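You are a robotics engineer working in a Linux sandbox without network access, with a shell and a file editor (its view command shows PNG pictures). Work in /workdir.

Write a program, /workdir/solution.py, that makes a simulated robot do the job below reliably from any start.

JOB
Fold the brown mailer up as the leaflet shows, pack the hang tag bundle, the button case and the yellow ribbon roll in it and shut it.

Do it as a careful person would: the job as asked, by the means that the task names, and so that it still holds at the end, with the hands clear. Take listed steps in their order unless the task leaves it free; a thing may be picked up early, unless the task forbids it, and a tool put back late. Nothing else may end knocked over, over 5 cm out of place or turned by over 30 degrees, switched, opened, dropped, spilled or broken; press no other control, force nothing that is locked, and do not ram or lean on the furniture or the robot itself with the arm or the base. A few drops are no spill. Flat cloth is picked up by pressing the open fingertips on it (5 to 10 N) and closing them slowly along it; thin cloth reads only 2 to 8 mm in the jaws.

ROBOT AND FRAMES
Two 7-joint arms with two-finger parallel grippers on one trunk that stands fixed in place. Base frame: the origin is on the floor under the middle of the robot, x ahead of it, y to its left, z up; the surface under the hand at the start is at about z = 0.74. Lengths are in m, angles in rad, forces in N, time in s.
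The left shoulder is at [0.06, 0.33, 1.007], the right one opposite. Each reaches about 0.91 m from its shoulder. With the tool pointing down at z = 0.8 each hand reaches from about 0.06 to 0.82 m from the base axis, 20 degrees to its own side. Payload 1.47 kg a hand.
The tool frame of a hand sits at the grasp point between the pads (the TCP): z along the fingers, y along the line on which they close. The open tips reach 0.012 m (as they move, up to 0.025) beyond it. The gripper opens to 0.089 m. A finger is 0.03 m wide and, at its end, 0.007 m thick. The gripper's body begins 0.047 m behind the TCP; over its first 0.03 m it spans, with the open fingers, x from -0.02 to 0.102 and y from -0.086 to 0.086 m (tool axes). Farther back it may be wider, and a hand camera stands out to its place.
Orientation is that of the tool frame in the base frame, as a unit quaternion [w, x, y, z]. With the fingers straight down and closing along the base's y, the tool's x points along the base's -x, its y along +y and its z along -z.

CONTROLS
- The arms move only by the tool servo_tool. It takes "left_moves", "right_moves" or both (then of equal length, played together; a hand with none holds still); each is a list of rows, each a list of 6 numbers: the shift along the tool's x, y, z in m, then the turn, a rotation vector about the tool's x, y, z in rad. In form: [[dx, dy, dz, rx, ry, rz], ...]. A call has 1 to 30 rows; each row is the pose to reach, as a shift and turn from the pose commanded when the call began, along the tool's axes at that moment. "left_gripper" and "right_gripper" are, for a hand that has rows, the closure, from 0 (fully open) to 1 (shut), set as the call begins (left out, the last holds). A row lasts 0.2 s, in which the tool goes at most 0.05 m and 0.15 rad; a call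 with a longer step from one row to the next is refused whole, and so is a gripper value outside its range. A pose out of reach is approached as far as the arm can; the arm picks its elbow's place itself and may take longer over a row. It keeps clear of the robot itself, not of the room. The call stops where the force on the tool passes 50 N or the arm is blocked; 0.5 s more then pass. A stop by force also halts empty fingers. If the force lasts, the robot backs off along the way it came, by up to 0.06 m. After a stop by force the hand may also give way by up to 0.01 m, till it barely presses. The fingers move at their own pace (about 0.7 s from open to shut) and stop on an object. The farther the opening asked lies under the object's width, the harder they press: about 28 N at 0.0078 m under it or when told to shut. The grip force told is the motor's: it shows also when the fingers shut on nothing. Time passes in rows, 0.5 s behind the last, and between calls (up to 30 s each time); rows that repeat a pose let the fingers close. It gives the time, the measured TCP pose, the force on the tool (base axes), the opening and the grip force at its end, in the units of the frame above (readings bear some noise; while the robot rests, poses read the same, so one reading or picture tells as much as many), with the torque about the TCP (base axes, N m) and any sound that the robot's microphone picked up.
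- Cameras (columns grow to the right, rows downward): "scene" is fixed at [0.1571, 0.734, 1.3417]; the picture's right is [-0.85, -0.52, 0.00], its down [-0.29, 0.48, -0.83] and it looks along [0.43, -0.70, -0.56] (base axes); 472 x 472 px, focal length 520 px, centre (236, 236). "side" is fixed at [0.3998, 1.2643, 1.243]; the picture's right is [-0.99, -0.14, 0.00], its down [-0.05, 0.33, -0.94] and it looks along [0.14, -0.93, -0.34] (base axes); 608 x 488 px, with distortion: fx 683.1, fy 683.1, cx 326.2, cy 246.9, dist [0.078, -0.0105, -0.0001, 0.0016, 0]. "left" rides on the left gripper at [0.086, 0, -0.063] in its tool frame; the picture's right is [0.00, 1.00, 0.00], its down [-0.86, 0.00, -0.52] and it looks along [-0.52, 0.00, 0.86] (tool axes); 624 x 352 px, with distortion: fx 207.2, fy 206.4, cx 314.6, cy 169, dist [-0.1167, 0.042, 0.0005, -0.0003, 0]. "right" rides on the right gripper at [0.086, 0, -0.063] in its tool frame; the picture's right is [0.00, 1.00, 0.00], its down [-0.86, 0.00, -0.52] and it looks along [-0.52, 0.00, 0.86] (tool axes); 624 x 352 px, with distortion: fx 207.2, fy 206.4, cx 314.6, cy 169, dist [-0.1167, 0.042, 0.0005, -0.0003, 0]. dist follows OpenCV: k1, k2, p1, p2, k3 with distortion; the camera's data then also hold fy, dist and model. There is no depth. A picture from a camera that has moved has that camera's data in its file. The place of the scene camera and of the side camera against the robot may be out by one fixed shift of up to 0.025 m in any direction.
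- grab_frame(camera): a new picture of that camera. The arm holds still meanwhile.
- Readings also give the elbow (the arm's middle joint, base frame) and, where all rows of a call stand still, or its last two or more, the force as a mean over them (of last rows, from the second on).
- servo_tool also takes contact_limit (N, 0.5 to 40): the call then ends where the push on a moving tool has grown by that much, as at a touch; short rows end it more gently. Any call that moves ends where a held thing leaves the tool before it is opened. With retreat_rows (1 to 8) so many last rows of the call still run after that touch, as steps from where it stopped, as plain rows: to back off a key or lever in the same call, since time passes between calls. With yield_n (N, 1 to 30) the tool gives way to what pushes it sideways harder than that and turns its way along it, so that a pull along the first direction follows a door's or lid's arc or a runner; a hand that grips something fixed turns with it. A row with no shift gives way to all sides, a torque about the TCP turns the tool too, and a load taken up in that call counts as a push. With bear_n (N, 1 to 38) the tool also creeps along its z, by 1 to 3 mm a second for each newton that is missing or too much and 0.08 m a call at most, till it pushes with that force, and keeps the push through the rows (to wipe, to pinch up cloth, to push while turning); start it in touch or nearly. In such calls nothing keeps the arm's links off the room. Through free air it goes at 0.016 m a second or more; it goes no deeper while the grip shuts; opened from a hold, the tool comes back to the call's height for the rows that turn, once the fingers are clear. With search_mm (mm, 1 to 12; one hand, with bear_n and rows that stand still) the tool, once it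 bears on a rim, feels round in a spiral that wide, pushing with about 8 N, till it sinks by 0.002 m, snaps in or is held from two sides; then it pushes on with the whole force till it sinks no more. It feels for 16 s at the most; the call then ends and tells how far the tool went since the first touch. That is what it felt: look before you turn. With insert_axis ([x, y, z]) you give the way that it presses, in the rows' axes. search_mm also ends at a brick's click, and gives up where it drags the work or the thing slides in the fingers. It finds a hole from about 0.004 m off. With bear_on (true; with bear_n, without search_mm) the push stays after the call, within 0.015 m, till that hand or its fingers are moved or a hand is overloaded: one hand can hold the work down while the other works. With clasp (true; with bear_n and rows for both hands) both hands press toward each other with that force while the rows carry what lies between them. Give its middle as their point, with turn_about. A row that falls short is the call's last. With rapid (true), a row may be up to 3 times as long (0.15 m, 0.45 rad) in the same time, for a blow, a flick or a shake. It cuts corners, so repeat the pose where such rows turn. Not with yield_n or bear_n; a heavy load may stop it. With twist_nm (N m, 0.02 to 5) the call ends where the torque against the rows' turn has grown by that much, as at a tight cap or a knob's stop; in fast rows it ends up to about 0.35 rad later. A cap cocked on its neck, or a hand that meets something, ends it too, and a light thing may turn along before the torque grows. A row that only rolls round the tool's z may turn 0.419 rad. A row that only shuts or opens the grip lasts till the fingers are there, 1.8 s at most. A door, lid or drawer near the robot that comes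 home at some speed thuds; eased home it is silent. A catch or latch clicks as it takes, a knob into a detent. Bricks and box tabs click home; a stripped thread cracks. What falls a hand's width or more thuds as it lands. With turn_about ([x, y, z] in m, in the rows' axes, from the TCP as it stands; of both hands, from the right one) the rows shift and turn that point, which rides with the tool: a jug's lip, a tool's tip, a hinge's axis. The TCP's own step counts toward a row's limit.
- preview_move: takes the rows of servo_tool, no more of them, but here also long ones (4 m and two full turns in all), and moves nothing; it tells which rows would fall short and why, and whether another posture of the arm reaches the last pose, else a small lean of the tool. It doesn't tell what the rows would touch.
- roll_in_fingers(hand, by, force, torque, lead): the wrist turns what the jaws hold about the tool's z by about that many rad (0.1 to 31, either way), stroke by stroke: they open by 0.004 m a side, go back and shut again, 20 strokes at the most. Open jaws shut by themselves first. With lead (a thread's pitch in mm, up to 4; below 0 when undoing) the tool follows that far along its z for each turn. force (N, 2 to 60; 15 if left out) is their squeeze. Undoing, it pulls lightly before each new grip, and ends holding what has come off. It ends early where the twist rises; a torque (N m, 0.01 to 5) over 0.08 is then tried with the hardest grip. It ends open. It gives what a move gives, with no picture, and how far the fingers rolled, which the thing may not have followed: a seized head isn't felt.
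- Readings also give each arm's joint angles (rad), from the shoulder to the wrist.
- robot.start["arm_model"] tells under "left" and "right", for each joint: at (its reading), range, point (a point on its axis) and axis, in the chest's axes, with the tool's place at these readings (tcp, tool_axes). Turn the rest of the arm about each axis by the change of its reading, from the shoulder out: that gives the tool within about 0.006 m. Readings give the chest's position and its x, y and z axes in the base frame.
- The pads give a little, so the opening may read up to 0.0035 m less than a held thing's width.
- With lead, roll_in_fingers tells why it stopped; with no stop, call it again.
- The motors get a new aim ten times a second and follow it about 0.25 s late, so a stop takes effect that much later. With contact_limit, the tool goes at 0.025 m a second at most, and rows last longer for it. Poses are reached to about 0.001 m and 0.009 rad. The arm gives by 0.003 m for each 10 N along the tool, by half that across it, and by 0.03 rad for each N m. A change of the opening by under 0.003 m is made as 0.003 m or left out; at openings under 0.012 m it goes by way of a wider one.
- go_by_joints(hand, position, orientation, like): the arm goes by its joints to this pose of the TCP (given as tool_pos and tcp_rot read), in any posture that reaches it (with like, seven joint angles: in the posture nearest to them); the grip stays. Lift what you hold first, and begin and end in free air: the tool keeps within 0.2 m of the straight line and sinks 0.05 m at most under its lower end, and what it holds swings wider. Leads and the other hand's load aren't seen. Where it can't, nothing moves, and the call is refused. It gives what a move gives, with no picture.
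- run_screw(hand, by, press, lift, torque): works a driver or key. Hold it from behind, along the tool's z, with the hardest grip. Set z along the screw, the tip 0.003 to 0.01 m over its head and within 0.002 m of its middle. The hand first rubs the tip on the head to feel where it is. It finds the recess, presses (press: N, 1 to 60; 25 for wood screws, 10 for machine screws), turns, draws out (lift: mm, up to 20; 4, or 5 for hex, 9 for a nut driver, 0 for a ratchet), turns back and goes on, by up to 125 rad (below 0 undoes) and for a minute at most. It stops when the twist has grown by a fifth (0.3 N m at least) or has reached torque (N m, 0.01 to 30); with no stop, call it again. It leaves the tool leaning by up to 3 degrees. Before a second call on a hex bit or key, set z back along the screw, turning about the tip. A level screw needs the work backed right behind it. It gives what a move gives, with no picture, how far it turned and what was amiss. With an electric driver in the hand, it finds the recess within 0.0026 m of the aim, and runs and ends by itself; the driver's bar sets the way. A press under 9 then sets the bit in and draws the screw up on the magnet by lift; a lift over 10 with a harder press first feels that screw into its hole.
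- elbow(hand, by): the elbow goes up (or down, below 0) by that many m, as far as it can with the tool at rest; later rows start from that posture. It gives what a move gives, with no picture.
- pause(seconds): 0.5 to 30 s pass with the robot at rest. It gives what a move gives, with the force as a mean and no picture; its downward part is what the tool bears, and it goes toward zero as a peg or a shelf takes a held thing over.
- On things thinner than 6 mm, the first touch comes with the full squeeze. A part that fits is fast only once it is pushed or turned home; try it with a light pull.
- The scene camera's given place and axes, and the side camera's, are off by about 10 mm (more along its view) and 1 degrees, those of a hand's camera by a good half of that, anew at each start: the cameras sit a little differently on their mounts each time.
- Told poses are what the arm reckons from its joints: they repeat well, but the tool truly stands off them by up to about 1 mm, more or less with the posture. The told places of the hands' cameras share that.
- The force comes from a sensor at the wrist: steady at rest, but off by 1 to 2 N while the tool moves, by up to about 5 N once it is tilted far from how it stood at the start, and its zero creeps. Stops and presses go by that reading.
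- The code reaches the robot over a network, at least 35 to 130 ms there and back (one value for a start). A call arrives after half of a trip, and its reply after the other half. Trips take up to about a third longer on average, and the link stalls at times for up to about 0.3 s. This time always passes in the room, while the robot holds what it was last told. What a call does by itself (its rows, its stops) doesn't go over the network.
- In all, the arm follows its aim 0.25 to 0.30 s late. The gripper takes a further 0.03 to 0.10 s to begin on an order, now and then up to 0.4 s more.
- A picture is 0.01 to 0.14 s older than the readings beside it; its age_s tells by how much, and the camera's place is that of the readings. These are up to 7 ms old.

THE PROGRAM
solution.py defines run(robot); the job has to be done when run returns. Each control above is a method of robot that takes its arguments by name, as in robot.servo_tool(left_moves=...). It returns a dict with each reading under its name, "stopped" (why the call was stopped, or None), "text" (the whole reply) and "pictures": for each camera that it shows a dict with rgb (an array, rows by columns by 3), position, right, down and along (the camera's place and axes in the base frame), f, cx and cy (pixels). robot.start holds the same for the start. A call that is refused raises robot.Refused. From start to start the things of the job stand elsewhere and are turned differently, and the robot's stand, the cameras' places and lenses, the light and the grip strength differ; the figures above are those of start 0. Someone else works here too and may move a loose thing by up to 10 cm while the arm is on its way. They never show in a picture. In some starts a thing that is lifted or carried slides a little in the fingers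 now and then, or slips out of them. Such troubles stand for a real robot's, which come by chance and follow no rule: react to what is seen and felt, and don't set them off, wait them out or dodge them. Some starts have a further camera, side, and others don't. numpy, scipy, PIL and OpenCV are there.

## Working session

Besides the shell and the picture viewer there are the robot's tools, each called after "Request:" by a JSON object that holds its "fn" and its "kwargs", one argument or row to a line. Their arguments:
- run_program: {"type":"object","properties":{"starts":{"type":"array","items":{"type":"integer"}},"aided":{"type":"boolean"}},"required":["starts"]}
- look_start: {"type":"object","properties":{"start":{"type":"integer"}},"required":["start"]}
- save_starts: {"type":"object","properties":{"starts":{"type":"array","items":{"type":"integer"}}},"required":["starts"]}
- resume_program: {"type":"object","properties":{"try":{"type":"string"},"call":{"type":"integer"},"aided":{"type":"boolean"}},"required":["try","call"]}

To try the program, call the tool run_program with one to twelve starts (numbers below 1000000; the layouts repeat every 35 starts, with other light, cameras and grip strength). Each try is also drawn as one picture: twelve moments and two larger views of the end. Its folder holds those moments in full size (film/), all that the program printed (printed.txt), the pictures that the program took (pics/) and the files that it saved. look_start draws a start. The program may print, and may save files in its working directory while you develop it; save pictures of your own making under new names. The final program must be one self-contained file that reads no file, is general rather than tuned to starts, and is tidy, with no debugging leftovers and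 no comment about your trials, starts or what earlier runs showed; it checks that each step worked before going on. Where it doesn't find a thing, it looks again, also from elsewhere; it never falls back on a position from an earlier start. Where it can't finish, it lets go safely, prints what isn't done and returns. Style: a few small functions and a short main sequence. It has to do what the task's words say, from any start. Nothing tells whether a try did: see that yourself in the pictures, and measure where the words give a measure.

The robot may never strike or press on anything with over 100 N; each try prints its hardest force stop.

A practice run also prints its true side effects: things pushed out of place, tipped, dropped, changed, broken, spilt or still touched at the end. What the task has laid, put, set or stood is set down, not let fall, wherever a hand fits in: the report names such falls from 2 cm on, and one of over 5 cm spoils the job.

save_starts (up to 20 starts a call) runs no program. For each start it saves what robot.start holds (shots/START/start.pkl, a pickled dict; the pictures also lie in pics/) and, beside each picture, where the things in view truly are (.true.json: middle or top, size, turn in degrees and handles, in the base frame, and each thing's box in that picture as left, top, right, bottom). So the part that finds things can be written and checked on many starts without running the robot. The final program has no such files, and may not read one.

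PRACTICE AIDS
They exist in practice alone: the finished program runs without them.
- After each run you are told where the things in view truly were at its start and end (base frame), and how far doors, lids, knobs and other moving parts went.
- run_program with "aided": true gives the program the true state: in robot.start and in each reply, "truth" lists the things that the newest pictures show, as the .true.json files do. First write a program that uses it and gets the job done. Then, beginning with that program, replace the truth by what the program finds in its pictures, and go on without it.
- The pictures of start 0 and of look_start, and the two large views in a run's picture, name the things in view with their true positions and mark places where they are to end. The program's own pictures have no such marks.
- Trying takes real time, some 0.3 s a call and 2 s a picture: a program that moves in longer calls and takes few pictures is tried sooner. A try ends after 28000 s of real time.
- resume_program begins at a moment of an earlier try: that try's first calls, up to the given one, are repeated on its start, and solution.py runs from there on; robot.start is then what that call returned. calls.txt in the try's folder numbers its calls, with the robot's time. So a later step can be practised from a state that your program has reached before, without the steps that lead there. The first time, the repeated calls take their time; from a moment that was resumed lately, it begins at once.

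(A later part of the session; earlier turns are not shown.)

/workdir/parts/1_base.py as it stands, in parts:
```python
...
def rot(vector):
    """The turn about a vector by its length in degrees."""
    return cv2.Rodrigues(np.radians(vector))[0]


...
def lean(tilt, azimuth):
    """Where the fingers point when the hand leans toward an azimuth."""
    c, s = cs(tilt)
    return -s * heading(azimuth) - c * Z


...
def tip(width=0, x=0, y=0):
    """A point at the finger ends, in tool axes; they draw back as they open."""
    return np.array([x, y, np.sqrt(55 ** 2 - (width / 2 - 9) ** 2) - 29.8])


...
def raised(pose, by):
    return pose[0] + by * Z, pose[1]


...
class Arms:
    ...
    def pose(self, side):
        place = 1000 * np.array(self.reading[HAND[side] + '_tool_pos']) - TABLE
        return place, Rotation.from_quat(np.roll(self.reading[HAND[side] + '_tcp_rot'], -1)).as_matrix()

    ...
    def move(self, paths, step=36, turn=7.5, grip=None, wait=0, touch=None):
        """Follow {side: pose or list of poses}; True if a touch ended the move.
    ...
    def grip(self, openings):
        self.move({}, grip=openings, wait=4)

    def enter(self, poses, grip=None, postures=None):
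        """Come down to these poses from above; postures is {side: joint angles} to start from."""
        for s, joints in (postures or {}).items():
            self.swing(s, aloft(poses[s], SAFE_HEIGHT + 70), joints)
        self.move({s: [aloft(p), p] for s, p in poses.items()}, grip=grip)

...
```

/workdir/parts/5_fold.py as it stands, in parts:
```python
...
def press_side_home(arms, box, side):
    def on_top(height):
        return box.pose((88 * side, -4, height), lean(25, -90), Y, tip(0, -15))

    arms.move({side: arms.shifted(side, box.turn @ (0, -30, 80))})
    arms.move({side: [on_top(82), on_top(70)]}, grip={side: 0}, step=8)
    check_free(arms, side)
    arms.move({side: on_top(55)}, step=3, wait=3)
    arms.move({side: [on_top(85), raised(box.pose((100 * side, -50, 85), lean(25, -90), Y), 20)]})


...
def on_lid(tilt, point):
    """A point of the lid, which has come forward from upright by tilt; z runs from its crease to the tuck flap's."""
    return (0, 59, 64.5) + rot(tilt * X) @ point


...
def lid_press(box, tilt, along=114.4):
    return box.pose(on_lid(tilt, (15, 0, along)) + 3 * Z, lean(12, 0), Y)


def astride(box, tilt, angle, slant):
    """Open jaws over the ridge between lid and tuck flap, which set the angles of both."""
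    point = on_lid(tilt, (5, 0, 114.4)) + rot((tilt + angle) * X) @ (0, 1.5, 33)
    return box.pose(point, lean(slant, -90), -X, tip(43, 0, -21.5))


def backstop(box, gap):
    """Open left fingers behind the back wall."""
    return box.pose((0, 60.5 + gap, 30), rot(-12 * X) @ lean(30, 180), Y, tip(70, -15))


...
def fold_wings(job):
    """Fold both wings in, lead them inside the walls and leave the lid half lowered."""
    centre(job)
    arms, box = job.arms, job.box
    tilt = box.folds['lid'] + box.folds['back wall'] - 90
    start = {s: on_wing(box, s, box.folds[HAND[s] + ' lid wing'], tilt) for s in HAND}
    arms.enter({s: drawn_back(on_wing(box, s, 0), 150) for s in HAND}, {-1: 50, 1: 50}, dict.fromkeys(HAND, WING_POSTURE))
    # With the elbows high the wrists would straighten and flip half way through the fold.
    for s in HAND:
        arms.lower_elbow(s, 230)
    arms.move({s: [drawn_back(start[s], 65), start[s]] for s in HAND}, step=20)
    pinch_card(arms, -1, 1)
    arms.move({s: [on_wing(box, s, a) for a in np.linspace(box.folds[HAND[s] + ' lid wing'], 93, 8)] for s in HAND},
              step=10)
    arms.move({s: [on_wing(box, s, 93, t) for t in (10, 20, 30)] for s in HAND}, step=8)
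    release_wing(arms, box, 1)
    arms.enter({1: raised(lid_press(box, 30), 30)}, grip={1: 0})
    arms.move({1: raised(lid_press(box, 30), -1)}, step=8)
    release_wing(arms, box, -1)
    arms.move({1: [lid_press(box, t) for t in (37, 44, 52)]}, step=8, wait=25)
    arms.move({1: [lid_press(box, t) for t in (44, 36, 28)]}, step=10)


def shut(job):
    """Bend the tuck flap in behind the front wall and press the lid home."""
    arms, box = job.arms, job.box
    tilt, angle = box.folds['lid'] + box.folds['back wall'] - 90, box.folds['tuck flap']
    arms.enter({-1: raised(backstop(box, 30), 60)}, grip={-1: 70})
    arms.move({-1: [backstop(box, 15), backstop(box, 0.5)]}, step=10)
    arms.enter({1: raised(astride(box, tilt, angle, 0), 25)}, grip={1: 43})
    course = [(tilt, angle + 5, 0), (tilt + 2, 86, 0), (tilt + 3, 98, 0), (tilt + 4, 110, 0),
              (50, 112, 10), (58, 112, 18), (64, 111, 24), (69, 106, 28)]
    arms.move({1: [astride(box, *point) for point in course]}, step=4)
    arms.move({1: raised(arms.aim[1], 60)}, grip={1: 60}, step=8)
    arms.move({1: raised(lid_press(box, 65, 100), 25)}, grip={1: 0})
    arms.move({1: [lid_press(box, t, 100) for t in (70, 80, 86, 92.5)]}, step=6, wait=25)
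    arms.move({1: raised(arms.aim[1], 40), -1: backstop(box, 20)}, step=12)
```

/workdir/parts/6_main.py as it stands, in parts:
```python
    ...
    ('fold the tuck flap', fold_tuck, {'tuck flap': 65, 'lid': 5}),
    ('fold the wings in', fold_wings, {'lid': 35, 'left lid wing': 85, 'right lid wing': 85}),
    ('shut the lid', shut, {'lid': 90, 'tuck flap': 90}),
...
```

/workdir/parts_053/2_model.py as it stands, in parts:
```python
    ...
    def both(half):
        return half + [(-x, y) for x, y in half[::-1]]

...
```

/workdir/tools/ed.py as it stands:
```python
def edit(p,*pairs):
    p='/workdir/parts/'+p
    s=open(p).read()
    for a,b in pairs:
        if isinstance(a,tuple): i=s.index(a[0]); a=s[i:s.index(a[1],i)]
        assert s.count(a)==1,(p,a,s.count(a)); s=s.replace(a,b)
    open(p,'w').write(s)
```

```bash
cd /workdir/tools; python3 - <<'EOF'
from ed import edit
edit('5_fold.py',
("arms.move({side: on_top(55)}, step=3, wait=3)","arms.move({side: on_top(50)}, step=3, wait=3)"),
('''def astride(box, tilt, angle, slant):
    """Open jaws over the ridge between lid and tuck flap, which set the angles of both."""
    point = on_lid(tilt, (5, 0, 114.4)) + rot((tilt + angle) * X) @ (0, 1.5, 33)
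    return box.pose(point, lean(slant, -90), -X, tip(43, 0, -21.5))
''','''def astride(box, tilt, angle):
    """Open jaws over the ridge between lid and tuck flap; the front finger sets the angles of both."""
    point = on_lid(tilt, (5, 0, 114.4)) + rot((tilt + angle) * X) @ (0, 1.5, 33)
    return box.pose(point, lean(np.clip(tilt - 40, 0, 28), -90), -X, tip(43, 0, -21.5))


def rocked_back(box, tilt, slant):
    """The same jaws with the rear finger bearing on the lid."""
    return box.pose(on_lid(tilt, (5, 1.5, 78)), lean(slant, -90), -X, tip(43, 0, 21.5))
'''),
('''    arms.move({1: [lid_press(box, t) for t in (37, 44, 52)]}, step=8, wait=25)
    arms.move({1: [lid_press(box, t) for t in (44, 36, 28)]}, step=10)
''','''    arms.move({1: [lid_press(box, t) for t in (37, 45, 54, 63)]}, step=8, wait=25)
    arms.move({1: [lid_press(box, t) for t in (54, 45, 36)]}, step=10)
'''),
(("    arms.enter({1: raised(astride(box, tilt, angle, 0), 25)}","    arms.move({1: raised(arms.aim[1], 40), -1: backstop(box, 20)}, step=12)"),
'''    arms.enter({1: raised(astride(box, tilt, angle), 25)}, grip={1: 43})
    course = [(tilt, angle + 5), (tilt + 1, 86), (tilt + 2, 98), (tilt + 3, 110), (58, 112), (64, 111), (69, 106)]
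    arms.move({1: [astride(box, *point) for point in course] + [rocked_back(box, 75, 15), rocked_back(box, 81, 0)]},
              step=4, turn=3)
    arms.grip({1: 60})
    arms.move({1: raised(arms.aim[1], 50)}, step=12)
    arms.move({1: raised(lid_press(box, 75, 100), 25)}, grip={1: 0})
    arms.move({1: [lid_press(box, t, 100) for t in (78, 86, 92.5)]}, step=6, wait=25)
'''))
edit('6_main.py',("{'lid': 35, 'left lid wing'","{'lid': 48, 'left lid wing'"))
EOF
sed -n '/^def shut/,$p' ../parts/5_fold.py; cat ed.py; cat mk.py; cat mock.py | head -80
```

```text
def shut(job):
    """Bend the tuck flap in behind the front wall and press the lid home."""
    arms, box = job.arms, job.box
    tilt, angle = box.folds['lid'] + box.folds['back wall'] - 90, box.folds['tuck flap']
    arms.enter({-1: raised(backstop(box, 30), 60)}, grip={-1: 70})
    arms.move({-1: [backstop(box, 15), backstop(box, 0.5)]}, step=10)
    arms.enter({1: raised(astride(box, tilt, angle), 25)}, grip={1: 43})
    course = [(tilt, angle + 5), (tilt + 1, 86), (tilt + 2, 98), (tilt + 3, 110), (58, 112), (64, 111), (69, 106)]
    arms.move({1: [astride(box, *point) for point in course] + [rocked_back(box, 75, 15), rocked_back(box, 81, 0)]},
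              step=4, turn=3)
    arms.grip({1: 60})
    arms.move({1: raised(arms.aim[1], 50)}, step=12)
    arms.move({1: raised(lid_press(box, 75, 100), 25)}, grip={1: 0})
    arms.move({1: [lid_press(box, t, 100) for t in (78, 86, 92.5)]}, step=6, wait=25)
    arms.move({1: raised(arms.aim[1], 40), -1: backstop(box, 20)}, step=12)


def edit(p,*pairs):
    p='/workdir/parts/'+p
    s=open(p).read()
    for a,b in pairs:
        if isinstance(a,tuple): i=s.index(a[0]); a=s[i:s.index(a[1],i)]
        assert s.count(a)==1,(p,a,s.count(a)); s=s.replace(a,b)
    open(p,'w').write(s)
#!/usr/bin/env python3
"""mk.py final | mk.py [o] [last=K] [from=RUN:K] [tries=N] [extra=FILE]"""
import sys,glob,pickle
a=dict((x.split('=')+[1])[:2] for x in sys.argv[1:])
s=''.join(open(f).read() for f in sorted(glob.glob('/workdir/parts/[0-9]_*.py')))
if 'final' not in a:
    st=None;k=n=0
    if 'from' in a:
        r,k=a['from'].split(':'); k=int(k); r,_,z=r.partition('s'); d=glob.glob(f'/workdir/runs/{int(r):03d}_start{z or "*"}')[0]
        _,n,st=[x for x in pickle.load(open(d+'/states.pkl','rb')) if x[0]==k][0]; print('resume',d.split('/')[-1],'call',n)
    s+=f"\nOVERRIDE={'o' in a}; FIRST={k}; LAST={a.get('last',99)}; BASE={n}; RESUME={st!r}\nTRIES={a.get('tries',3)}\n"+open('/workdir/parts/dev.py').read()
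    if 'extra' in a: s+=open(a['extra']).read()
open('/workdir/solution.py','w').write(s); compile(s,'solution.py','exec')
"""Kinematic mock of the robot: least-norm IK along the rows."""
import sys,glob,pickle,numpy as np
sys.path.insert(0,'/workdir/tools')
from kin import Arm,rodr,swivel,at_swivel
exec(''.join(open(f).read() for f in sorted(glob.glob('/workdir/parts/[0-9]_*.py'))),globals())
np.set_printoptions(precision=2,suppress=True,linewidth=200)
class Mock:
    class Refused(Exception): pass
    def __init__(m,start=33):
        m.start=pickle.load(open(f'/workdir/shots/{start}/start.pkl','rb'))
        m.A={h:Arm(m.start['arm_model'][h]) for h in('left','right')}; m.q={h:np.array(m.start[h+'_joint angles']) for h in m.A}
        m.cmd={h:m.A[h].fk(m.q[h])[:2] for h in m.A}; m.trace=[]; m.rows=0; m.w={h:.089 for h in m.A}; m.gbj=0; m.swings=[]
        m.start={**m.start,**m.rd()}
    def rd(m):
        r=dict(stopped=None,text='',heard=None)
        for h in m.A:
            p,R=m.cmd[h]; r[h+'_tool_pos']=p; r[h+'_tcp_rot']=np.roll(Rotation.from_matrix(R).as_quat(),1); r[h+'_joint angles']=m.q[h]; r[h+'_gripper_width']=m.w[h]; r[h+'_wrist_force']=np.zeros(3); r[h+'_elbow']=np.array([0,0,.9])
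        return r
    def where(m):
        f=sys._getframe(1)
        while f.f_code.co_name in('where','servo_tool','go_by_joints','call','play','move','grip','enter','swing','<dictcomp>','press_down','pinch_card'): f=f.f_back
        return f'{f.f_code.co_name}:{f.f_lineno}'
    def servo_tool(m,**k):
        w=m.where()
        for h in m.A:
            if h+'_moves' not in k: continue
            if h+'_gripper' in k: m.w[h]=.089*(1-k[h+'_gripper'])
            p0,R0=m.cmd[h]; last=None
            for row in k[h+'_moves']:
                if row==last: continue
                last=row; p,R=p0+R0@row[:3],R0@Rotation.from_rotvec(row[3:]).as_matrix(); q0=m.q[h]
                m.q[h],e=m.A[h].ik(q0,p,R); m.trace.append((w,h,m.q[h],e,np.abs(m.q[h]-q0).max()))
            m.cmd[h]=p,R
        m.rows+=len(k.get('left_moves') or k['right_moves'])+2.5+.6
        r=m.rd()
        if k.get('contact_limit')==3.5: r['stopped']='as was asked'
        if 'press_side_home' in w: r['heard']='click'
        return r
    def go_by_joints(m,hand,position,orientation,like):
        p,R=np.array(position),Rotation.from_quat(np.roll(orientation,-1)).as_matrix(); q=np.array(like,float)
        for i in range(4): q,e=m.A[hand].ik(q,p,R,it=60,null=lambda q:0.5*(like-q))
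        q0=m.q[hand]; P=[m.A[hand].fk(q0+t*(q-q0)) for t in np.linspace(0,1,21)]; T=np.array([x[0] for x in P])*1e3-TABLE
        low=min((x[0]+x[1]@c)[2] for x in P for c in np.array([(0,.05,.025),(0,-.05,.025),(.11,0,-.06),(0,.09,-.06),(0,-.09,-.06)]))*1e3-740
        m.swings.append(f'{hand} {m.where()} {T[0].round()}->{T[10].round()}->{T[-1].round()} low{low:.0f} dq{np.abs(q-q0).max():.1f}')
        m.trace.append((m.where()+'G',hand,q,e,0)); m.q[hand]=q; m.cmd[hand]=p,R; m.rows+=12; m.gbj+=1
        return m.rd()
def check_card(*a): pass
def check_held(*a): pass
def _look(self,folds=None):
    self.arms.withdraw(self.box.place); self.box=self.box.moved(folds=folds)
Job.look=_look
def state(k,edge=315,dx=0,dy=0,dyaw=0):
    f={}
    for s in STEPS[:k]: f.update(s[2])
    b=at_edge(edge) if k<5 else Mailer(max(500,edge+85),MIDDLE,-90)
    return b.moved((dx,dy),dyaw,f)
def step(k,edge=315,fn=None,**kw):
    m=Mock(); job=Job(m); job.edge=edge; job.box=state(k,edge,**kw); job.arms.withdraw(job.box.place); m.trace=[]; m.rows=0; m.swings=[]
    (fn or STEPS[k][1])(job); job.look(STEPS[k][2]); return m
def show(m,hands=('left','right')):
    for h in hands:
        T=[t for t in m.trace if t[1]==h]
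        for i,t in enumerate(T):
            if i+1==len(T) or T[i+1][0]!=t[0]:
                S=[u for u in T if u[0]==t[0]]
                print(h[0],t[0].ljust(22),t[2],f'sw{swivel(m.A[h],t[2],1 if h=="right" else -1):.0f} dq{max(u[4] for u in S):.2f}','ERR%.3f'%max(u[3] for u in S) if max(u[3] for u in S)>1e-3 else '')
def margin(m,h):
    T=[t for t in m.trace if t[1]==h]; lim=m.A[h].lim
    if not T: return '-'
    M=np.array([np.minimum(t[2]-lim[:,0],lim[:,1]-t[2]) for t in T]); i,j=np.unravel_index(M.argmin(),M.shape); k=np.argmax([t[4] for t in T])
    return f"{h[0]}: j{j+1} {M.min():.2f}@{T[i][0]} dq{T[k][4]:.2f}@{T[k][0]}"+(' ERR%.3f'%max(t[3] for t in T) if max(t[3] for t in T)>1e-3 else '')
if __name__=='__main__':
    m=step(int(sys.argv[1]),*map(int,sys.argv[2:])); show(m); print(m.rows*.2,'s',*m.swings,sep='\n')
```

```bash
cd /workdir/tools; python3 mock.py 13 | tail -20; python3 mock.py 13 465 | tail -12;  python3 mk.py tries=3
```

```text
l shut:1179              [ 0.23  0.67  0.12  1.53  0.57  1.04 -0.05] sw4 dq0.11 
l shut:1180              [ 0.23  0.69  0.14  1.69  0.63  0.88 -0.14] sw5 dq0.04 
l shut:1189              [ 0.23  0.74  0.13  1.59  0.61  0.92 -0.12] sw5 dq0.02 
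l withdraw:243           [ 0.43 -0.02 -0.07  1.69 -0.    1.48  1.93] sw0 dq0.11 
l withdraw:250           [ 0.43 -0.02 -0.07  1.69 -0.    1.48  1.93] sw0 dq0.00 
r shut:1181              [ 0.54  0.19  0.22  1.98 -0.18  0.88 -0.71] sw2 dq0.11 
r shut:1183              [ 0.49  0.37  0.25  1.96 -0.12  0.83 -0.77] sw5 dq0.10 
r shut:1185              [ 0.49  0.37  0.25  1.96 -0.12  0.83 -0.77] sw5 dq0.00 
r shut:1186              [ 0.48  0.29  0.26  1.91 -0.09  0.96 -0.79] sw4 dq0.03 
r shut:1187              [0.53 0.2  0.12 2.09 0.22 0.74 0.49] sw1 dq0.09 
r shut:1188              [0.53 0.29 0.13 2.15 0.24 0.59 0.46] sw2 dq0.01 
r shut:1189              [0.53 0.22 0.12 2.12 0.22 0.69 0.48] sw2 dq0.03 
r withdraw:243           [ 0.46  0.05 -0.    1.61  0.    1.49  2.03] sw-0 dq0.09 
r withdraw:250           [ 0.46  0.05 -0.    1.61  0.    1.49  2.03] sw-0 dq0.00 
47.31999999999999
s
l withdraw:250           [ 0.54  0.15 -0.24  1.48  0.04  1.51  1.87] sw-3 dq0.00 
r shut:1181              [ 0.39  0.32  0.33  1.82 -0.24  0.93 -0.73] sw6 dq0.11 
r shut:1183              [ 0.36  0.5   0.34  1.78 -0.21  0.9  -0.78] sw9 dq0.10 
r shut:1185              [ 0.36  0.5   0.34  1.78 -0.21  0.9  -0.78] sw9 dq0.00 
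r shut:1186              [ 0.35  0.43  0.36  1.73 -0.17  1.02 -0.8 ] sw9 dq0.02 
r shut:1187              [0.41 0.33 0.18 1.92 0.16 0.79 0.48] sw3 dq0.09 
r shut:1188              [0.42 0.41 0.18 1.98 0.17 0.65 0.46] sw4 dq0.01 
r shut:1189              [0.42 0.34 0.19 1.95 0.17 0.75 0.47] sw4 dq0.02 
r withdraw:243           [ 0.43  0.22 -0.02  1.39  0.    1.53  1.98] sw-0 dq0.09 
r withdraw:250           [ 0.43  0.22 -0.02  1.39  0.    1.53  1.98] sw-0 dq0.00 
47.31999999999999
s
```

Request:
{"fn": "run_program", "kwargs": {
  "starts": [1,2,3,4,6,7,8,10,11,14,15,16],
  "aided": true
}}

```text
start 1: the program ran to its end; ended at 971 s after 413 calls; force stops 0; side effects: none; picture: runs/057_start1/film.png
truly, at the start (base frame, m): brown mailer middle [0.49, 0.096, 0.741], turned -88.0 degrees; hang tag bundle middle [0.676, -0.1, 0.748], turned -88.0 degrees; brown mailer inside top [0.494, 0.096, 0.743], turned -88.0 degrees; button case middle [0.618, 0.485, 0.748], turned 126.0 degrees; yellow ribbon roll middle [0.568, -0.155, 0.748], turned 45.0 degrees; brown mailer right inner wall middle [0.496, -0.098, 0.741], turned to 0.0 degrees (shut 90.0, open 0.0); brown mailer right wall top middle [0.495, -0.064, 0.741], turned to 0.0 degrees (shut 90.0, open 0.0); brown mailer left front ear middle [0.397, 0.209, 0.741], turned to -0.0 degrees (shut 90.0, open 0.0); brown mailer right outer wall middle [0.494, -0.029, 0.741], turned to -0.0 degrees (shut 90.0, open 0.0); brown mailer right front ear middle [0.404, -0.023, 0.741], turned to -0.0 degrees (shut 90.0, open 0.0); brown mailer left outer wall middle [0.486, 0.221, 0.741], turned to -0.0 degrees (shut 90.0, open 0.0); brown mailer left wall top middle [0.485, 0.255, 0.741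], turned to 0.0 degrees (shut 90.0, open 0.0); brown mailer left inner wall middle [0.484, 0.29, 0.741], turned to 0.0 degrees (shut 90.0, open 0.0); brown mailer front wall middle [0.4, 0.093, 0.741], turned to 0.0 degrees (shut 90.0, open 0.0); brown mailer right back ear middle [0.582, -0.018, 0.741], turned to 0.0 degrees (shut 90.0, open 0.0); brown mailer left back ear middle [0.576, 0.214, 0.741], turned to 0.0 degrees (shut 90.0, open 0.0)
truly, at the end (base frame, m): brown mailer middle [0.51, 0.026, 0.741], turned -85.0 degrees; hang tag bundle middle [0.509, 0.024, 0.767], turned 5.0 degrees; brown mailer inside top [0.514, 0.026, 0.743], turned -85.0 degrees; button case middle [0.513, 0.024, 0.751], turned 4.0 degrees; yellow ribbon roll middle [0.505, 0.023, 0.784], turned 136.0 degrees; brown mailer left wall top middle [0.502, 0.116, 0.804], turned to 93.7 degrees (shut 90.0, open 0.0); brown mailer right wall top middle [0.517, -0.064, 0.804], turned to 93.5 degrees (shut 90.0, open 0.0); brown mailer left lid wing middle [0.503, 0.108, 0.779], turned to 89.0 degrees (shut 90.0, open 0.0); brown mailer right lid wing middle [0.517, -0.056, 0.779], turned to 89.0 degrees (shut 90.0, open 0.0); brown mailer lid middle [0.51, 0.026, 0.803], turned to 90.7 degrees (shut 90.0, open 0.0); brown mailer left outer wall middle [0.502, 0.119, 0.773], turned to 89.6 degrees (shut 90.0, open 0.0); brown mailer right outer wall middle [0.518, -0.067, 0.773], turned to 89.6 degrees (shut 90.0, open 0.0); brown mailer left inner wall middle [0.502, 0.112, 0.773], turned to 85.6 degrees (shut 90.0, open 0.0); brown mailer right inner wall middle [0.517, -0.06, 0.773], turned to 85.9 degrees (shut 90.0, open 0.0); brown mailer right front ear middle [0.484, -0.067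, 0.772], turned to 89.5 degrees (shut 90.0, open 0.0); brown mailer left back ear middle [0.534, 0.118, 0.771], turned to 89.5 degrees (shut 90.0, open 0.0)
truly, parts that move: brown mailer right inner wall turns from 90 (shut) to 0 (open) degrees: 0 at the start, 0 to 109.7 on the way, 85.9 at the end; brown mailer right wall top turns from 90 (shut) to 0 (open) degrees: 0 at the start, -0.5 to 94.9 on the way, 93.5 at the end; brown mailer left front ear turns from 90 (shut) to 0 (open) degrees: -0 at the start, -3.4 to 149.6 on the way, 89.5 at the end; brown mailer right outer wall turns from 90 (shut) to 0 (open) degrees: -0 at the start, -0 to 90.4 on the way, 89.6 at the end; brown mailer right front ear turns from 90 (shut) to 0 (open) degrees: -0 at the start, -3.4 to 144.5 on the way, 89.5 at the end; brown mailer left outer wall turns from 90 (shut) to 0 (open) degrees: -0 at the start, -0.1 to 90.4 on the way, 89.6 at the end; brown mailer left wall top turns from 90 (shut) to 0 (open) degrees: 0 at the start, -0.5 to 99.5 on the way, 93.7 at the end; brown mailer left inner wall turns from 90 (shut) to 0 (open) degrees: 0 at the start, 0 to 108.1 on the way, 85.6 at the end
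  survey (489,94,272) err[-0.9 -1.7]0.1 
  edge 364.11538177696826 [-7.6 -0.1 -8.7 -0.5  0.3 -0.3] [ 3.2  0.7  3.6 -1.   0.3 -0.6] but[610.8 480.1]128 han[673.9 -93.5]90 yel[ 567.1 -150.8]3
  look (489,94,272) o0.97 err[-1.  -1.6]0.1 
  look (435,50,296) o0.97 err[-0.4 -0.4]0.3 
  look (438,50,295) o0.98 err[-0.9 -1.2]0.1 F45/50
  look (438,45,291) o0.97 err[-1.5 -1. ]0.2 
  look (441,45,291) o0.97 err[-1.  -0.4]0.3 F68/80
  look (442,44,291) o0.96 err[-0.4 -1.6]0.5 lid11/9 B79/80
  look (499,25,-89) o0.96 err[-1.  -1.4]0.2 
  look (500,25,-89) o0.96 err[-1.  -1.4]0.1 eRF88/85 eRB90/86
  look (503,25,-90) o0.96 err[-0.8 -0.9]0.2 eLF91/88 eLB91/86
  look (504,26,-89) o0.94 err[-2.1 -2.3]0.2 Rt91/92 Ro90/90 Ri90/87 eLB90/86
  look (502,26,-89) o0.95 err[-1.5 -1.2]0.2 lid1/-2 eLB90/86
  look (501,25,-89) o0.95 err[-0.7 -2. ]-0.0 Lt91/94 Lo90/90 Li90/86
  look (501,25,-89) o0.93 err[-0.8 -2.4]-0.0 Li90/86
  look (501,25,-89) o0.83 err[-0.9 -2.2]-0.0 Li90/86
  look (501,25,-89) o0.90 err[-0.8 -2.3]-0.0 Li90/86
  look (501,24,-89) o0.91 err[-0.7 -2.6]-0.0 Li90/86
  look (501,25,-89) o0.91 err[-1.2 -1.9]-0.1 tuck63/67 lid3/1 Li90/86
  look (510,25,-85) o0.95 err[-1.4 -2.5]-0.1 wL85/88 wR85/88 lid47/47 Li90/86 Ri90/85
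  look (509,24,-85) o0.92 err[-1.5 -2.2]0.0 wL85/89 wR85/89 lid112/91 Li90/86 Ri90/86
The mailer is folded, packed and shut.

start 2: the program ran to its end; ended at 974 s after 426 calls; force stops 0; side effects: none; picture: runs/057_start2/film.png
truly, at the start (base frame, m): brown mailer middle [0.513, 0.078, 0.741], turned -83.0 degrees; hang tag bundle middle [0.548, -0.255, 0.748], turned -27.0 degrees; brown mailer inside top [0.517, 0.079, 0.743], turned -83.0 degrees; button case middle [0.53, 0.43, 0.748], turned -118.0 degrees; yellow ribbon roll middle [0.661, -0.155, 0.748], turned -120.0 degrees; brown mailer left front ear middle [0.409, 0.182, 0.741], turned to -0.0 degrees (shut 90.0, open 0.0); brown mailer left outer wall middle [0.497, 0.202, 0.741], turned to -0.0 degrees (shut 90.0, open 0.0); brown mailer left wall top middle [0.492, 0.237, 0.741], turned to 0.0 degrees (shut 90.0, open 0.0); brown mailer left inner wall middle [0.488, 0.271, 0.741], turned to 0.0 degrees (shut 90.0, open 0.0); brown mailer front wall middle [0.423, 0.067, 0.741], turned to -0.0 degrees (shut 90.0, open 0.0); brown mailer right front ear middle [0.439, -0.048, 0.741], turned to -0.0 degrees (shut 90.0, open 0.0); brown mailer right inner wall middle [0.538, -0.114, 0.741], turned to 0.0 degrees (shut 90.0, open 0.0); brown mailer right wall top middle [0.533, -0.08, 0.741], turned to 0.0 degrees (shut 90.0, open 0.0); brown mailer left back ear middle [0.586, 0.205, 0.741], turned to 0.0 degrees (shut 90.0, open 0.0); brown mailer right outer wall middle [0.529, -0.046, 0.741], turned to -0.0 degrees (shut 90.0, open 0.0); brown mailer back wall middle [0.603, 0.09, 0.741], turned to -0.0 degrees (shut 90.0, open 0.0)
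truly, at the end (base frame, m): brown mailer middle [0.509, 0.026, 0.741], turned -87.0 degrees; hang tag bundle middle [0.502, 0.026, 0.767], turned -179.0 degrees; brown mailer inside top [0.513, 0.027, 0.743], turned -87.0 degrees; button case middle [0.513, 0.025, 0.751], turned -177.0 degrees; yellow ribbon roll middle [0.507, 0.026, 0.784], turned -27.0 degrees; brown mailer left wall top middle [0.504, 0.116, 0.804], turned to 94.8 degrees (shut 90.0, open 0.0); brown mailer right wall top middle [0.514, -0.064, 0.805], turned to 90.2 degrees (shut 90.0, open 0.0); brown mailer left lid wing middle [0.505, 0.109, 0.78], turned to 88.0 degrees (shut 90.0, open 0.0); brown mailer right lid wing middle [0.514, -0.056, 0.78], turned to 89.0 degrees (shut 90.0, open 0.0); brown mailer lid middle [0.509, 0.026, 0.803], turned to 90.0 degrees (shut 90.0, open 0.0); brown mailer left outer wall middle [0.504, 0.12, 0.773], turned to 89.6 degrees (shut 90.0, open 0.0); brown mailer right outer wall middle [0.514, -0.067, 0.773], turned to 89.6 degrees (shut 90.0, open 0.0); brown mailer left inner wall middle [0.504, 0.113, 0.773], turned to 85.5 degrees (shut 90.0, open 0.0); brown mailer right inner wall middle [0.514, -0.06, 0.773], turned to 89.1 degrees (shut 90.0, open 0.0); brown mailer right front ear middle [0.481, -0.065, 0.772], turned to 89.5 degrees (shut 90.0, open 0.0); brown mailer left back ear middle [0.536, 0.118, 0.771], turned to 89.5 degrees (shut 90.0, open 0.0)
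truly, parts that move: brown mailer left front ear turns from 90 (shut) to 0 (open) degrees: -0 at the start, -3.5 to 149.2 on the way, 89.5 at the end; brown mailer left outer wall turns from 90 (shut) to 0 (open) degrees: -0 at the start, -0.1 to 90.4 on the way, 89.6 at the end; brown mailer left wall top turns from 90 (shut) to 0 (open) degrees: 0 at the start, -0.4 to 99.4 on the way, 94.8 at the end; brown mailer left inner wall turns from 90 (shut) to 0 (open) degrees: 0 at the start, 0 to 109.6 on the way, 85.5 at the end; brown mailer front wall turns from 90 (shut) to 0 (open) degrees: -0 at the start, -0 to 136.3 on the way, 89.2 at the end; brown mailer right front ear turns from 90 (shut) to 0 (open) degrees: -0 at the start, -3.5 to 148.7 on the way, 89.5 at the end; brown mailer right inner wall turns from 90 (shut) to 0 (open) degrees: 0 at the start, 0 to 109.5 on the way, 89.1 at the end; brown mailer right wall top turns from 90 (shut) to 0 (open) degrees: 0 at the start, -0.5 to 93.3 on the way, 90.2 at the end
  survey (513,78,278) err[0.2 0.4]0.2 
  edge 416.6866874775324 [-1.7 -6.5 12.2 -0.  -0.3 -0.4] [-0.4  1.7  9.5 -0.5 -0.3 -0.3] but[525.6 424.1]62 han[ 548.1 -254.5]153 yel[ 661.2 -155. ]180
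  look (513,79,278) o0.98 err[-0.3  0.5]0.2 
  look (486,50,295) o0.98 err[0.7 0.5]0.1 
  look (491,50,295) o0.98 err[0.4 0.3]0.3 F47/50
  look (494,46,290) o0.99 err[-0.5 -0.2]0.3 
  look (497,47,290) o0.98 err[0.4 0.8]0.2 F80/80
  look (498,46,290) o0.97 err[-0.2  0.1]-0.2 lid9/9 B80/80
  look (502,25,-90) o0.98 err[-0. -0.]0.3 
  look (506,25,-89) o0.98 err[-0.4  0.5]-0.0 eRF91/88 eRB95/87
  look (509,26,-89) o0.98 err[0.4 0.6]0.2 eLB93/86 eLF91/88 eRB95/87
  look (495,19,-99) o0.96 err[ 0.6 -0. ]0.0 Rt94/91 Ro90/90 eRB95/90 Ri94/88 eLB93/86
  look (503,25,-90) o0.95 err[ 0.6 -0.7]0.2 Ri94/88 eLB93/86 eRB95/90
  look (504,26,-89) o0.97 err[ 0.7 -0.1]0.6 lid0/-2 Ri94/88 eLB93/86 eRB95/90
  look (505,26,-89) o0.95 err[0.8 0.3]0.3 Lt90/93 Lo85/90 Li90/86 Ri94/89
  look (505,26,-89) o0.93 err[0.7 0.2]0.3 Lo85/90 Ri94/89
  look (505,26,-89) o0.83 err[0.8 0.3]0.4 Ri94/89
  look (505,26,-89) o0.90 err[1.  0.5]0.3 Ri94/89
  look (505,26,-89) o0.90 err[1.1 0.5]0.3 Ri94/89
  look (505,26,-89) o0.91 err[0.8 0.3]0.0 tuck64/67 lid2/-0 Ri94/89
  look (509,27,-87) o0.93 err[-0.5  0.5]-0.3 wL84/88 wR85/88 lid51/51 Lt90/95 Li90/85 Ri94/89
  look (509,26,-87) o0.93 err[-0.4  0.4]0.1 Lt90/95 wL84/88 lid89/90 Li90/86 Ri94/89
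The mailer is folded, packed and shut.

start 3: the program ran to its end; ended at 965 s after 446 calls; force stops 0; side effects: none; picture: runs/057_start3/film.png
truly, at the start (base frame, m): brown mailer middle [0.559, 0.109, 0.741], turned -100.0 degrees; hang tag bundle middle [0.578, -0.218, 0.748], turned 174.0 degrees; brown mailer inside top [0.563, 0.108, 0.743], turned -100.0 degrees; button case middle [0.608, 0.411, 0.748], turned -22.0 degrees; yellow ribbon roll middle [0.672, -0.165, 0.748], turned -113.0 degrees; brown mailer left front ear middle [0.491, 0.239, 0.741], turned to -0.0 degrees (shut 90.0, open 0.0); brown mailer left wall top middle [0.587, 0.266, 0.741], turned to 0.0 degrees (shut 90.0, open 0.0); brown mailer left inner wall middle [0.593, 0.3, 0.741], turned to 0.0 degrees (shut 90.0, open 0.0); brown mailer left outer wall middle [0.58, 0.232, 0.741], turned to -0.0 degrees (shut 90.0, open 0.0); brown mailer right front ear middle [0.451, 0.01, 0.741], turned to -0.0 degrees (shut 90.0, open 0.0); brown mailer right inner wall middle [0.525, -0.082, 0.741], turned to 0.0 degrees (shut 90.0, open 0.0); brown mailer front wall middle [0.47, 0.125, 0.741], turned to -0.0 degrees (shut 90.0, open 0.0); brown mailer right wall top middle [0.531, -0.049, 0.741], turned to 0.0 degrees (shut 90.0, open 0.0); brown mailer right outer wall middle [0.537, -0.014, 0.741], turned to -0.0 degrees (shut 90.0, open 0.0); brown mailer left back ear middle [0.667, 0.208, 0.741], turned to 0.0 degrees (shut 90.0, open 0.0); brown mailer right back ear middle [0.626, -0.021, 0.741], turned to 0.0 degrees (shut 90.0, open 0.0)
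truly, at the end (base frame, m): brown mailer middle [0.523, 0.026, 0.741], turned -86.0 degrees; hang tag bundle middle [0.524, 0.027, 0.767], turned 4.0 degrees; brown mailer inside top [0.527, 0.026, 0.743], turned -86.0 degrees; button case middle [0.529, 0.027, 0.751], turned -176.0 degrees; yellow ribbon roll middle [0.519, 0.027, 0.784], turned -28.0 degrees; brown mailer right wall top middle [0.528, -0.064, 0.805], turned to 82.9 degrees (shut 90.0, open 0.0); brown mailer left wall top middle [0.517, 0.116, 0.804], turned to 94.9 degrees (shut 90.0, open 0.0); brown mailer right lid wing middle [0.528, -0.057, 0.78], turned to 89.0 degrees (shut 90.0, open 0.0); brown mailer left lid wing middle [0.517, 0.108, 0.78], turned to 88.0 degrees (shut 90.0, open 0.0); brown mailer lid middle [0.523, 0.026, 0.803], turned to 90.3 degrees (shut 90.0, open 0.0); brown mailer right inner wall middle [0.528, -0.061, 0.774], turned to 96.4 degrees (shut 90.0, open 0.0); brown mailer right outer wall middle [0.529, -0.068, 0.773], turned to 89.6 degrees (shut 90.0, open 0.0); brown mailer left outer wall middle [0.517, 0.119, 0.773], turned to 89.6 degrees (shut 90.0, open 0.0); brown mailer right front ear middle [0.495, -0.066, 0.772], turned to 89.5 degrees (shut 90.0, open 0.0); brown mailer left inner wall middle [0.517, 0.112, 0.773], turned to 85.4 degrees (shut 90.0, open 0.0); brown mailer left back ear middle [0.549, 0.118, 0.771], turned to 89.5 degrees (shut 90.0, open 0.0)
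truly, parts that move: brown mailer left front ear turns from 90 (shut) to 0 (open) degrees: -0 at the start, -6.1 to 148.1 on the way, 89.5 at the end; brown mailer left wall top turns from 90 (shut) to 0 (open) degrees: 0 at the start, -0.4 to 99.2 on the way, 94.9 at the end; brown mailer left inner wall turns from 90 (shut) to 0 (open) degrees: 0 at the start, 0 to 107.4 on the way, 85.4 at the end; brown mailer left outer wall turns from 90 (shut) to 0 (open) degrees: -0 at the start, -0.1 to 90.4 on the way, 89.6 at the end; brown mailer right front ear turns from 90 (shut) to 0 (open) degrees: -0 at the start, -6.1 to 148 on the way, 89.5 at the end; brown mailer right inner wall turns from 90 (shut) to 0 (open) degrees: 0 at the start, 0 to 109.7 on the way, 96.4 at the end; brown mailer front wall turns from 90 (shut) to 0 (open) degrees: -0 at the start, -0.2 to 137.8 on the way, 89.1 at the end; brown mailer right wall top turns from 90 (shut) to 0 (open) degrees: 0 at the start, -0.5 to 93.9 on the way, 82.9 at the end
  survey (559,110,261) err[0.3 1.1]0.8 
  edge 365.46296652562893 [-5.   2.3  4.9 -0.2  0.1 -0.1] [-1.  -0.3 -3.1  0.2  1.  -0.3] but[599.1 407.8]159 han[ 588.2 -218.8]180 yel[ 675.2 -161.8]135
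  #14 TROUBLE the button case is not where it was
  look (559,110,261) o0.98 err[0.4 1.1]0.8 
  look (436,50,296) o0.98 err[0.3 1.3]0.5 
  look (441,52,295) o0.98 err[0.3 1.5]0.6 F46/49
  look (443,47,291) o0.98 err[0.8 1.3]0.7 F36/38
  look (445,48,291) o0.98 err[0.5 1.7]0.7 F81/81
  look (445,47,291) o0.97 err[1.  1.4]1.1 lid12/9 B78/80
  look (501,26,-89) o0.97 err[1.  2.1]0.3 
  look (505,26,-88) o0.97 err[0.9 1. ]0.7 eRF87/87 eRB92/88
  look (509,26,-89) o0.97 err[0.1 0.7]0.4 eLB87/86 eLF91/88
  look (516,27,-89) o0.96 err[-0.1  1.5]0.4 Rt91/83 Ri90/96 Ro90/90 eLF91/87
  look (516,26,-88) o0.96 err[-0.   1.3]0.8 lid0/-2 Rt91/83 Ri90/96 eLF91/87
  look (517,26,-88) o0.95 err[1.2 1.3]0.1 Rt91/83 Lt90/93 Ri90/96 Lo87/90 Li90/86
  look (517,26,-88) o0.93 err[1.  0.9]0.3 Rt91/83 Ri90/96
  look (517,26,-88) o0.84 err[1.3 1.1]0.3 Rt91/83 Ri90/96 eRF85/90
  look (517,26,-88) o0.91 err[1.2 1.1]0.3 Rt91/83 Ri90/96 eRF85/90
  look (517,26,-88) o0.91 err[1.2 1.1]0.3 Rt91/83 Ri90/96 eRF85/90
  look (518,27,-87) o0.92 err[0.3 0.6]0.6 tuck63/66 lid5/1 Rt91/83 Ri90/96
  look (522,26,-87) o0.93 err[-1.   1.1]0.5 wR83/88 wL84/88 lid49/49 Rt91/83 Lt91/95 Ri90/96 Li90/85
  look (523,27,-86) o0.91 err[-0.2  1. ]0.4 Rt91/83 Lt90/95 wR83/89 lid88/90 Ri90/96 Li90/85
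The mailer is folded, packed and shut.

start 4: the program ran to its end; ended at 978 s after 422 calls; force stops 0; side effects: none; picture: runs/057_start4/film.png
truly, at the start (base frame, m): brown mailer middle [0.474, 0.161, 0.741], turned -133.0 degrees; hang tag bundle middle [0.558, -0.152, 0.748], turned 52.0 degrees; brown mailer inside top [0.477, 0.158, 0.743], turned -133.0 degrees; button case middle [0.545, 0.435, 0.748], turned 47.0 degrees; yellow ribbon roll middle [0.555, -0.26, 0.748], turned -37.0 degrees; brown mailer right lid wing middle [0.533, -0.039, 0.741], turned to 0.0 degrees (shut 90.0, open 0.0); brown mailer right back ear middle [0.459, 0.015, 0.741], turned to 0.0 degrees (shut 90.0, open 0.0); brown mailer right inner wall middle [0.341, 0.019, 0.741], turned to 0.0 degrees (shut 90.0, open 0.0); brown mailer right wall top middle [0.365, 0.044, 0.741], turned to 0.0 degrees (shut 90.0, open 0.0); brown mailer right outer wall middle [0.388, 0.07, 0.741], turned to -0.0 degrees (shut 90.0, open 0.0); brown mailer front wall middle [0.408, 0.222, 0.741], turned to 0.0 degrees (shut 90.0, open 0.0); brown mailer lid middle [0.605, 0.038, 0.741], turned to -0.0 degrees (shut 90.0, open 0.0); brown mailer left front ear middle [0.489, 0.306, 0.741], turned to -0.0 degrees (shut 90.0, open 0.0); brown mailer tuck flap middle [0.667, -0.021, 0.741], turned to -0.0 degrees (shut 90.0, open 0.0); brown mailer back wall middle [0.54, 0.099, 0.741], turned to -0.0 degrees (shut 90.0, open 0.0); brown mailer right front ear middle [0.329, 0.137, 0.741], turned to -0.0 degrees (shut 90.0, open 0.0)
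truly, at the end (base frame, m): brown mailer middle [0.507, 0.026, 0.741], turned -87.0 degrees; hang tag bundle middle [0.496, 0.026, 0.767], turned -177.0 degrees; brown mailer inside top [0.511, 0.026, 0.743], turned -87.0 degrees; button case middle [0.507, 0.025, 0.751], turned -177.0 degrees; yellow ribbon roll middle [0.502, 0.025, 0.784], turned 57.0 degrees; brown mailer right wall top middle [0.512, -0.064, 0.805], turned to 88.1 degrees (shut 90.0, open 0.0); brown mailer left wall top middle [0.502, 0.116, 0.804], turned to 94.8 degrees (shut 90.0, open 0.0); brown mailer right lid wing middle [0.511, -0.057, 0.779], turned to 89.0 degrees (shut 90.0, open 0.0); brown mailer left lid wing middle [0.503, 0.108, 0.779], turned to 88.0 degrees (shut 90.0, open 0.0); brown mailer lid middle [0.507, 0.026, 0.803], turned to 90.6 degrees (shut 90.0, open 0.0); brown mailer right outer wall middle [0.512, -0.068, 0.773], turned to 89.6 degrees (shut 90.0, open 0.0); brown mailer left outer wall middle [0.502, 0.119, 0.773], turned to 89.6 degrees (shut 90.0, open 0.0); brown mailer right inner wall middle [0.511, -0.061, 0.774], turned to 91.2 degrees (shut 90.0, open 0.0); brown mailer left inner wall middle [0.502, 0.112, 0.773], turned to 85.4 degrees (shut 90.0, open 0.0); brown mailer right front ear middle [0.478, -0.066, 0.772], turned to 89.5 degrees (shut 90.0, open 0.0); brown mailer left back ear middle [0.534, 0.117, 0.771], turned to 89.5 degrees (shut 90.0, open 0.0)
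truly, parts that move: brown mailer right lid wing turns from 90 (shut) to 0 (open) degrees: 0 at the start, -0.1 to 93.4 on the way, 89 at the end; brown mailer right back ear turns from 90 (shut) to 0 (open) degrees: 0 at the start, -3.8 to 147 on the way, 89.5 at the end; brown mailer right inner wall turns from 90 (shut) to 0 (open) degrees: 0 at the start, 0 to 106.5 on the way, 91.2 at the end; brown mailer right wall top turns from 90 (shut) to 0 (open) degrees: 0 at the start, -0.6 to 93.7 on the way, 88.1 at the end; brown mailer right outer wall turns from 90 (shut) to 0 (open) degrees: -0 at the start, -0 to 90.5 on the way, 89.6 at the end; brown mailer front wall turns from 90 (shut) to 0 (open) degrees: 0 at the start, 0 to 137.5 on the way, 89.2 at the end; brown mailer lid turns from 90 (shut) to 0 (open) degrees: -0 at the start, -12.5 to 90.6 on the way, 90.6 at the end; brown mailer left front ear turns from 90 (shut) to 0 (open) degrees: -0 at the start, -5.6 to 149.5 on the way, 89.5 at the end
  survey (473,161,227) err[-0.8 -0.5]0.2 
  edge 314.39673610935193 [-7.1  2.5  4.7 -0.3  0.2 -0. ] [-1.9  5.8 -3.4 -0.1  0.3 -0.2] but[538.6 430.5]47 han[ 554.4 -154.7]51 yel[ 553.4 -258.6]159
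  look (473,161,227) o0.97 err[-0.6 -0.3]0.2 
  look (388,52,295) o0.98 err[-0.9  0.2]0.2 
  look (392,52,295) o0.98 err[-0.7  0.4]0.1 F49/51
  look (389,43,291) o0.98 err[-0.7  0.1]0.5 B42/42
  look (391,43,291) o0.98 err[-0.9  1.1]0.5 F81/81
  look (391,42,290) o0.97 err[-0.7  0.4]0.4 lid10/9 B80/80
  look (499,26,-90) o0.97 err[-0.6  0.9]0.2 
  look (503,26,-89) o0.97 err[-0.8  0.7]0.4 eRF87/89 eRB89/86
  look (506,26,-90) o0.97 err[-0.2  1.1]0.2 eLB92/86 eLF90/88
  look (506,29,-89) o0.96 err[-0.9  0.5]0.0 Rt90/89 Ro90/90 Ri90/91 eLB92/85
  look (505,29,-89) o0.96 err[-1.1  0.8]0.0 lid0/-2 eLB92/85
  look (504,28,-89) o0.95 err[-1.  1.]0.0 Lt93/93 Lo87/90 Li93/86
  look (504,28,-89) o0.93 err[-1.1  0.8]0.1 Li93/86
  look (503,28,-89) o0.83 err[-1.7  0.9]0.2 Li93/86
  look (504,28,-89) o0.90 err[-1.3  0.9]-0.0 Li93/86 eRF85/90
  look (503,28,-89) o0.89 err[-1.5  0.8]0.1 Li93/86 eRF85/90
  look (502,27,-89) o0.90 err[-0.6  0.4]-0.2 tuck63/67 lid3/1 Li93/86
  look (508,26,-87) o0.95 err[-1.5 -0.2]-0.3 wR82/88 wL87/88 lid45/45 Li93/85
  look (506,26,-87) o0.92 err[-1.2 -0. ]-0.1 wR82/89 lid88/91 Li93/85
The mailer is folded, packed and shut.

start 6: the program ran to its end; ended at 1051 s after 440 calls; force stops 0; side effects: none; picture: runs/057_start6/film.png
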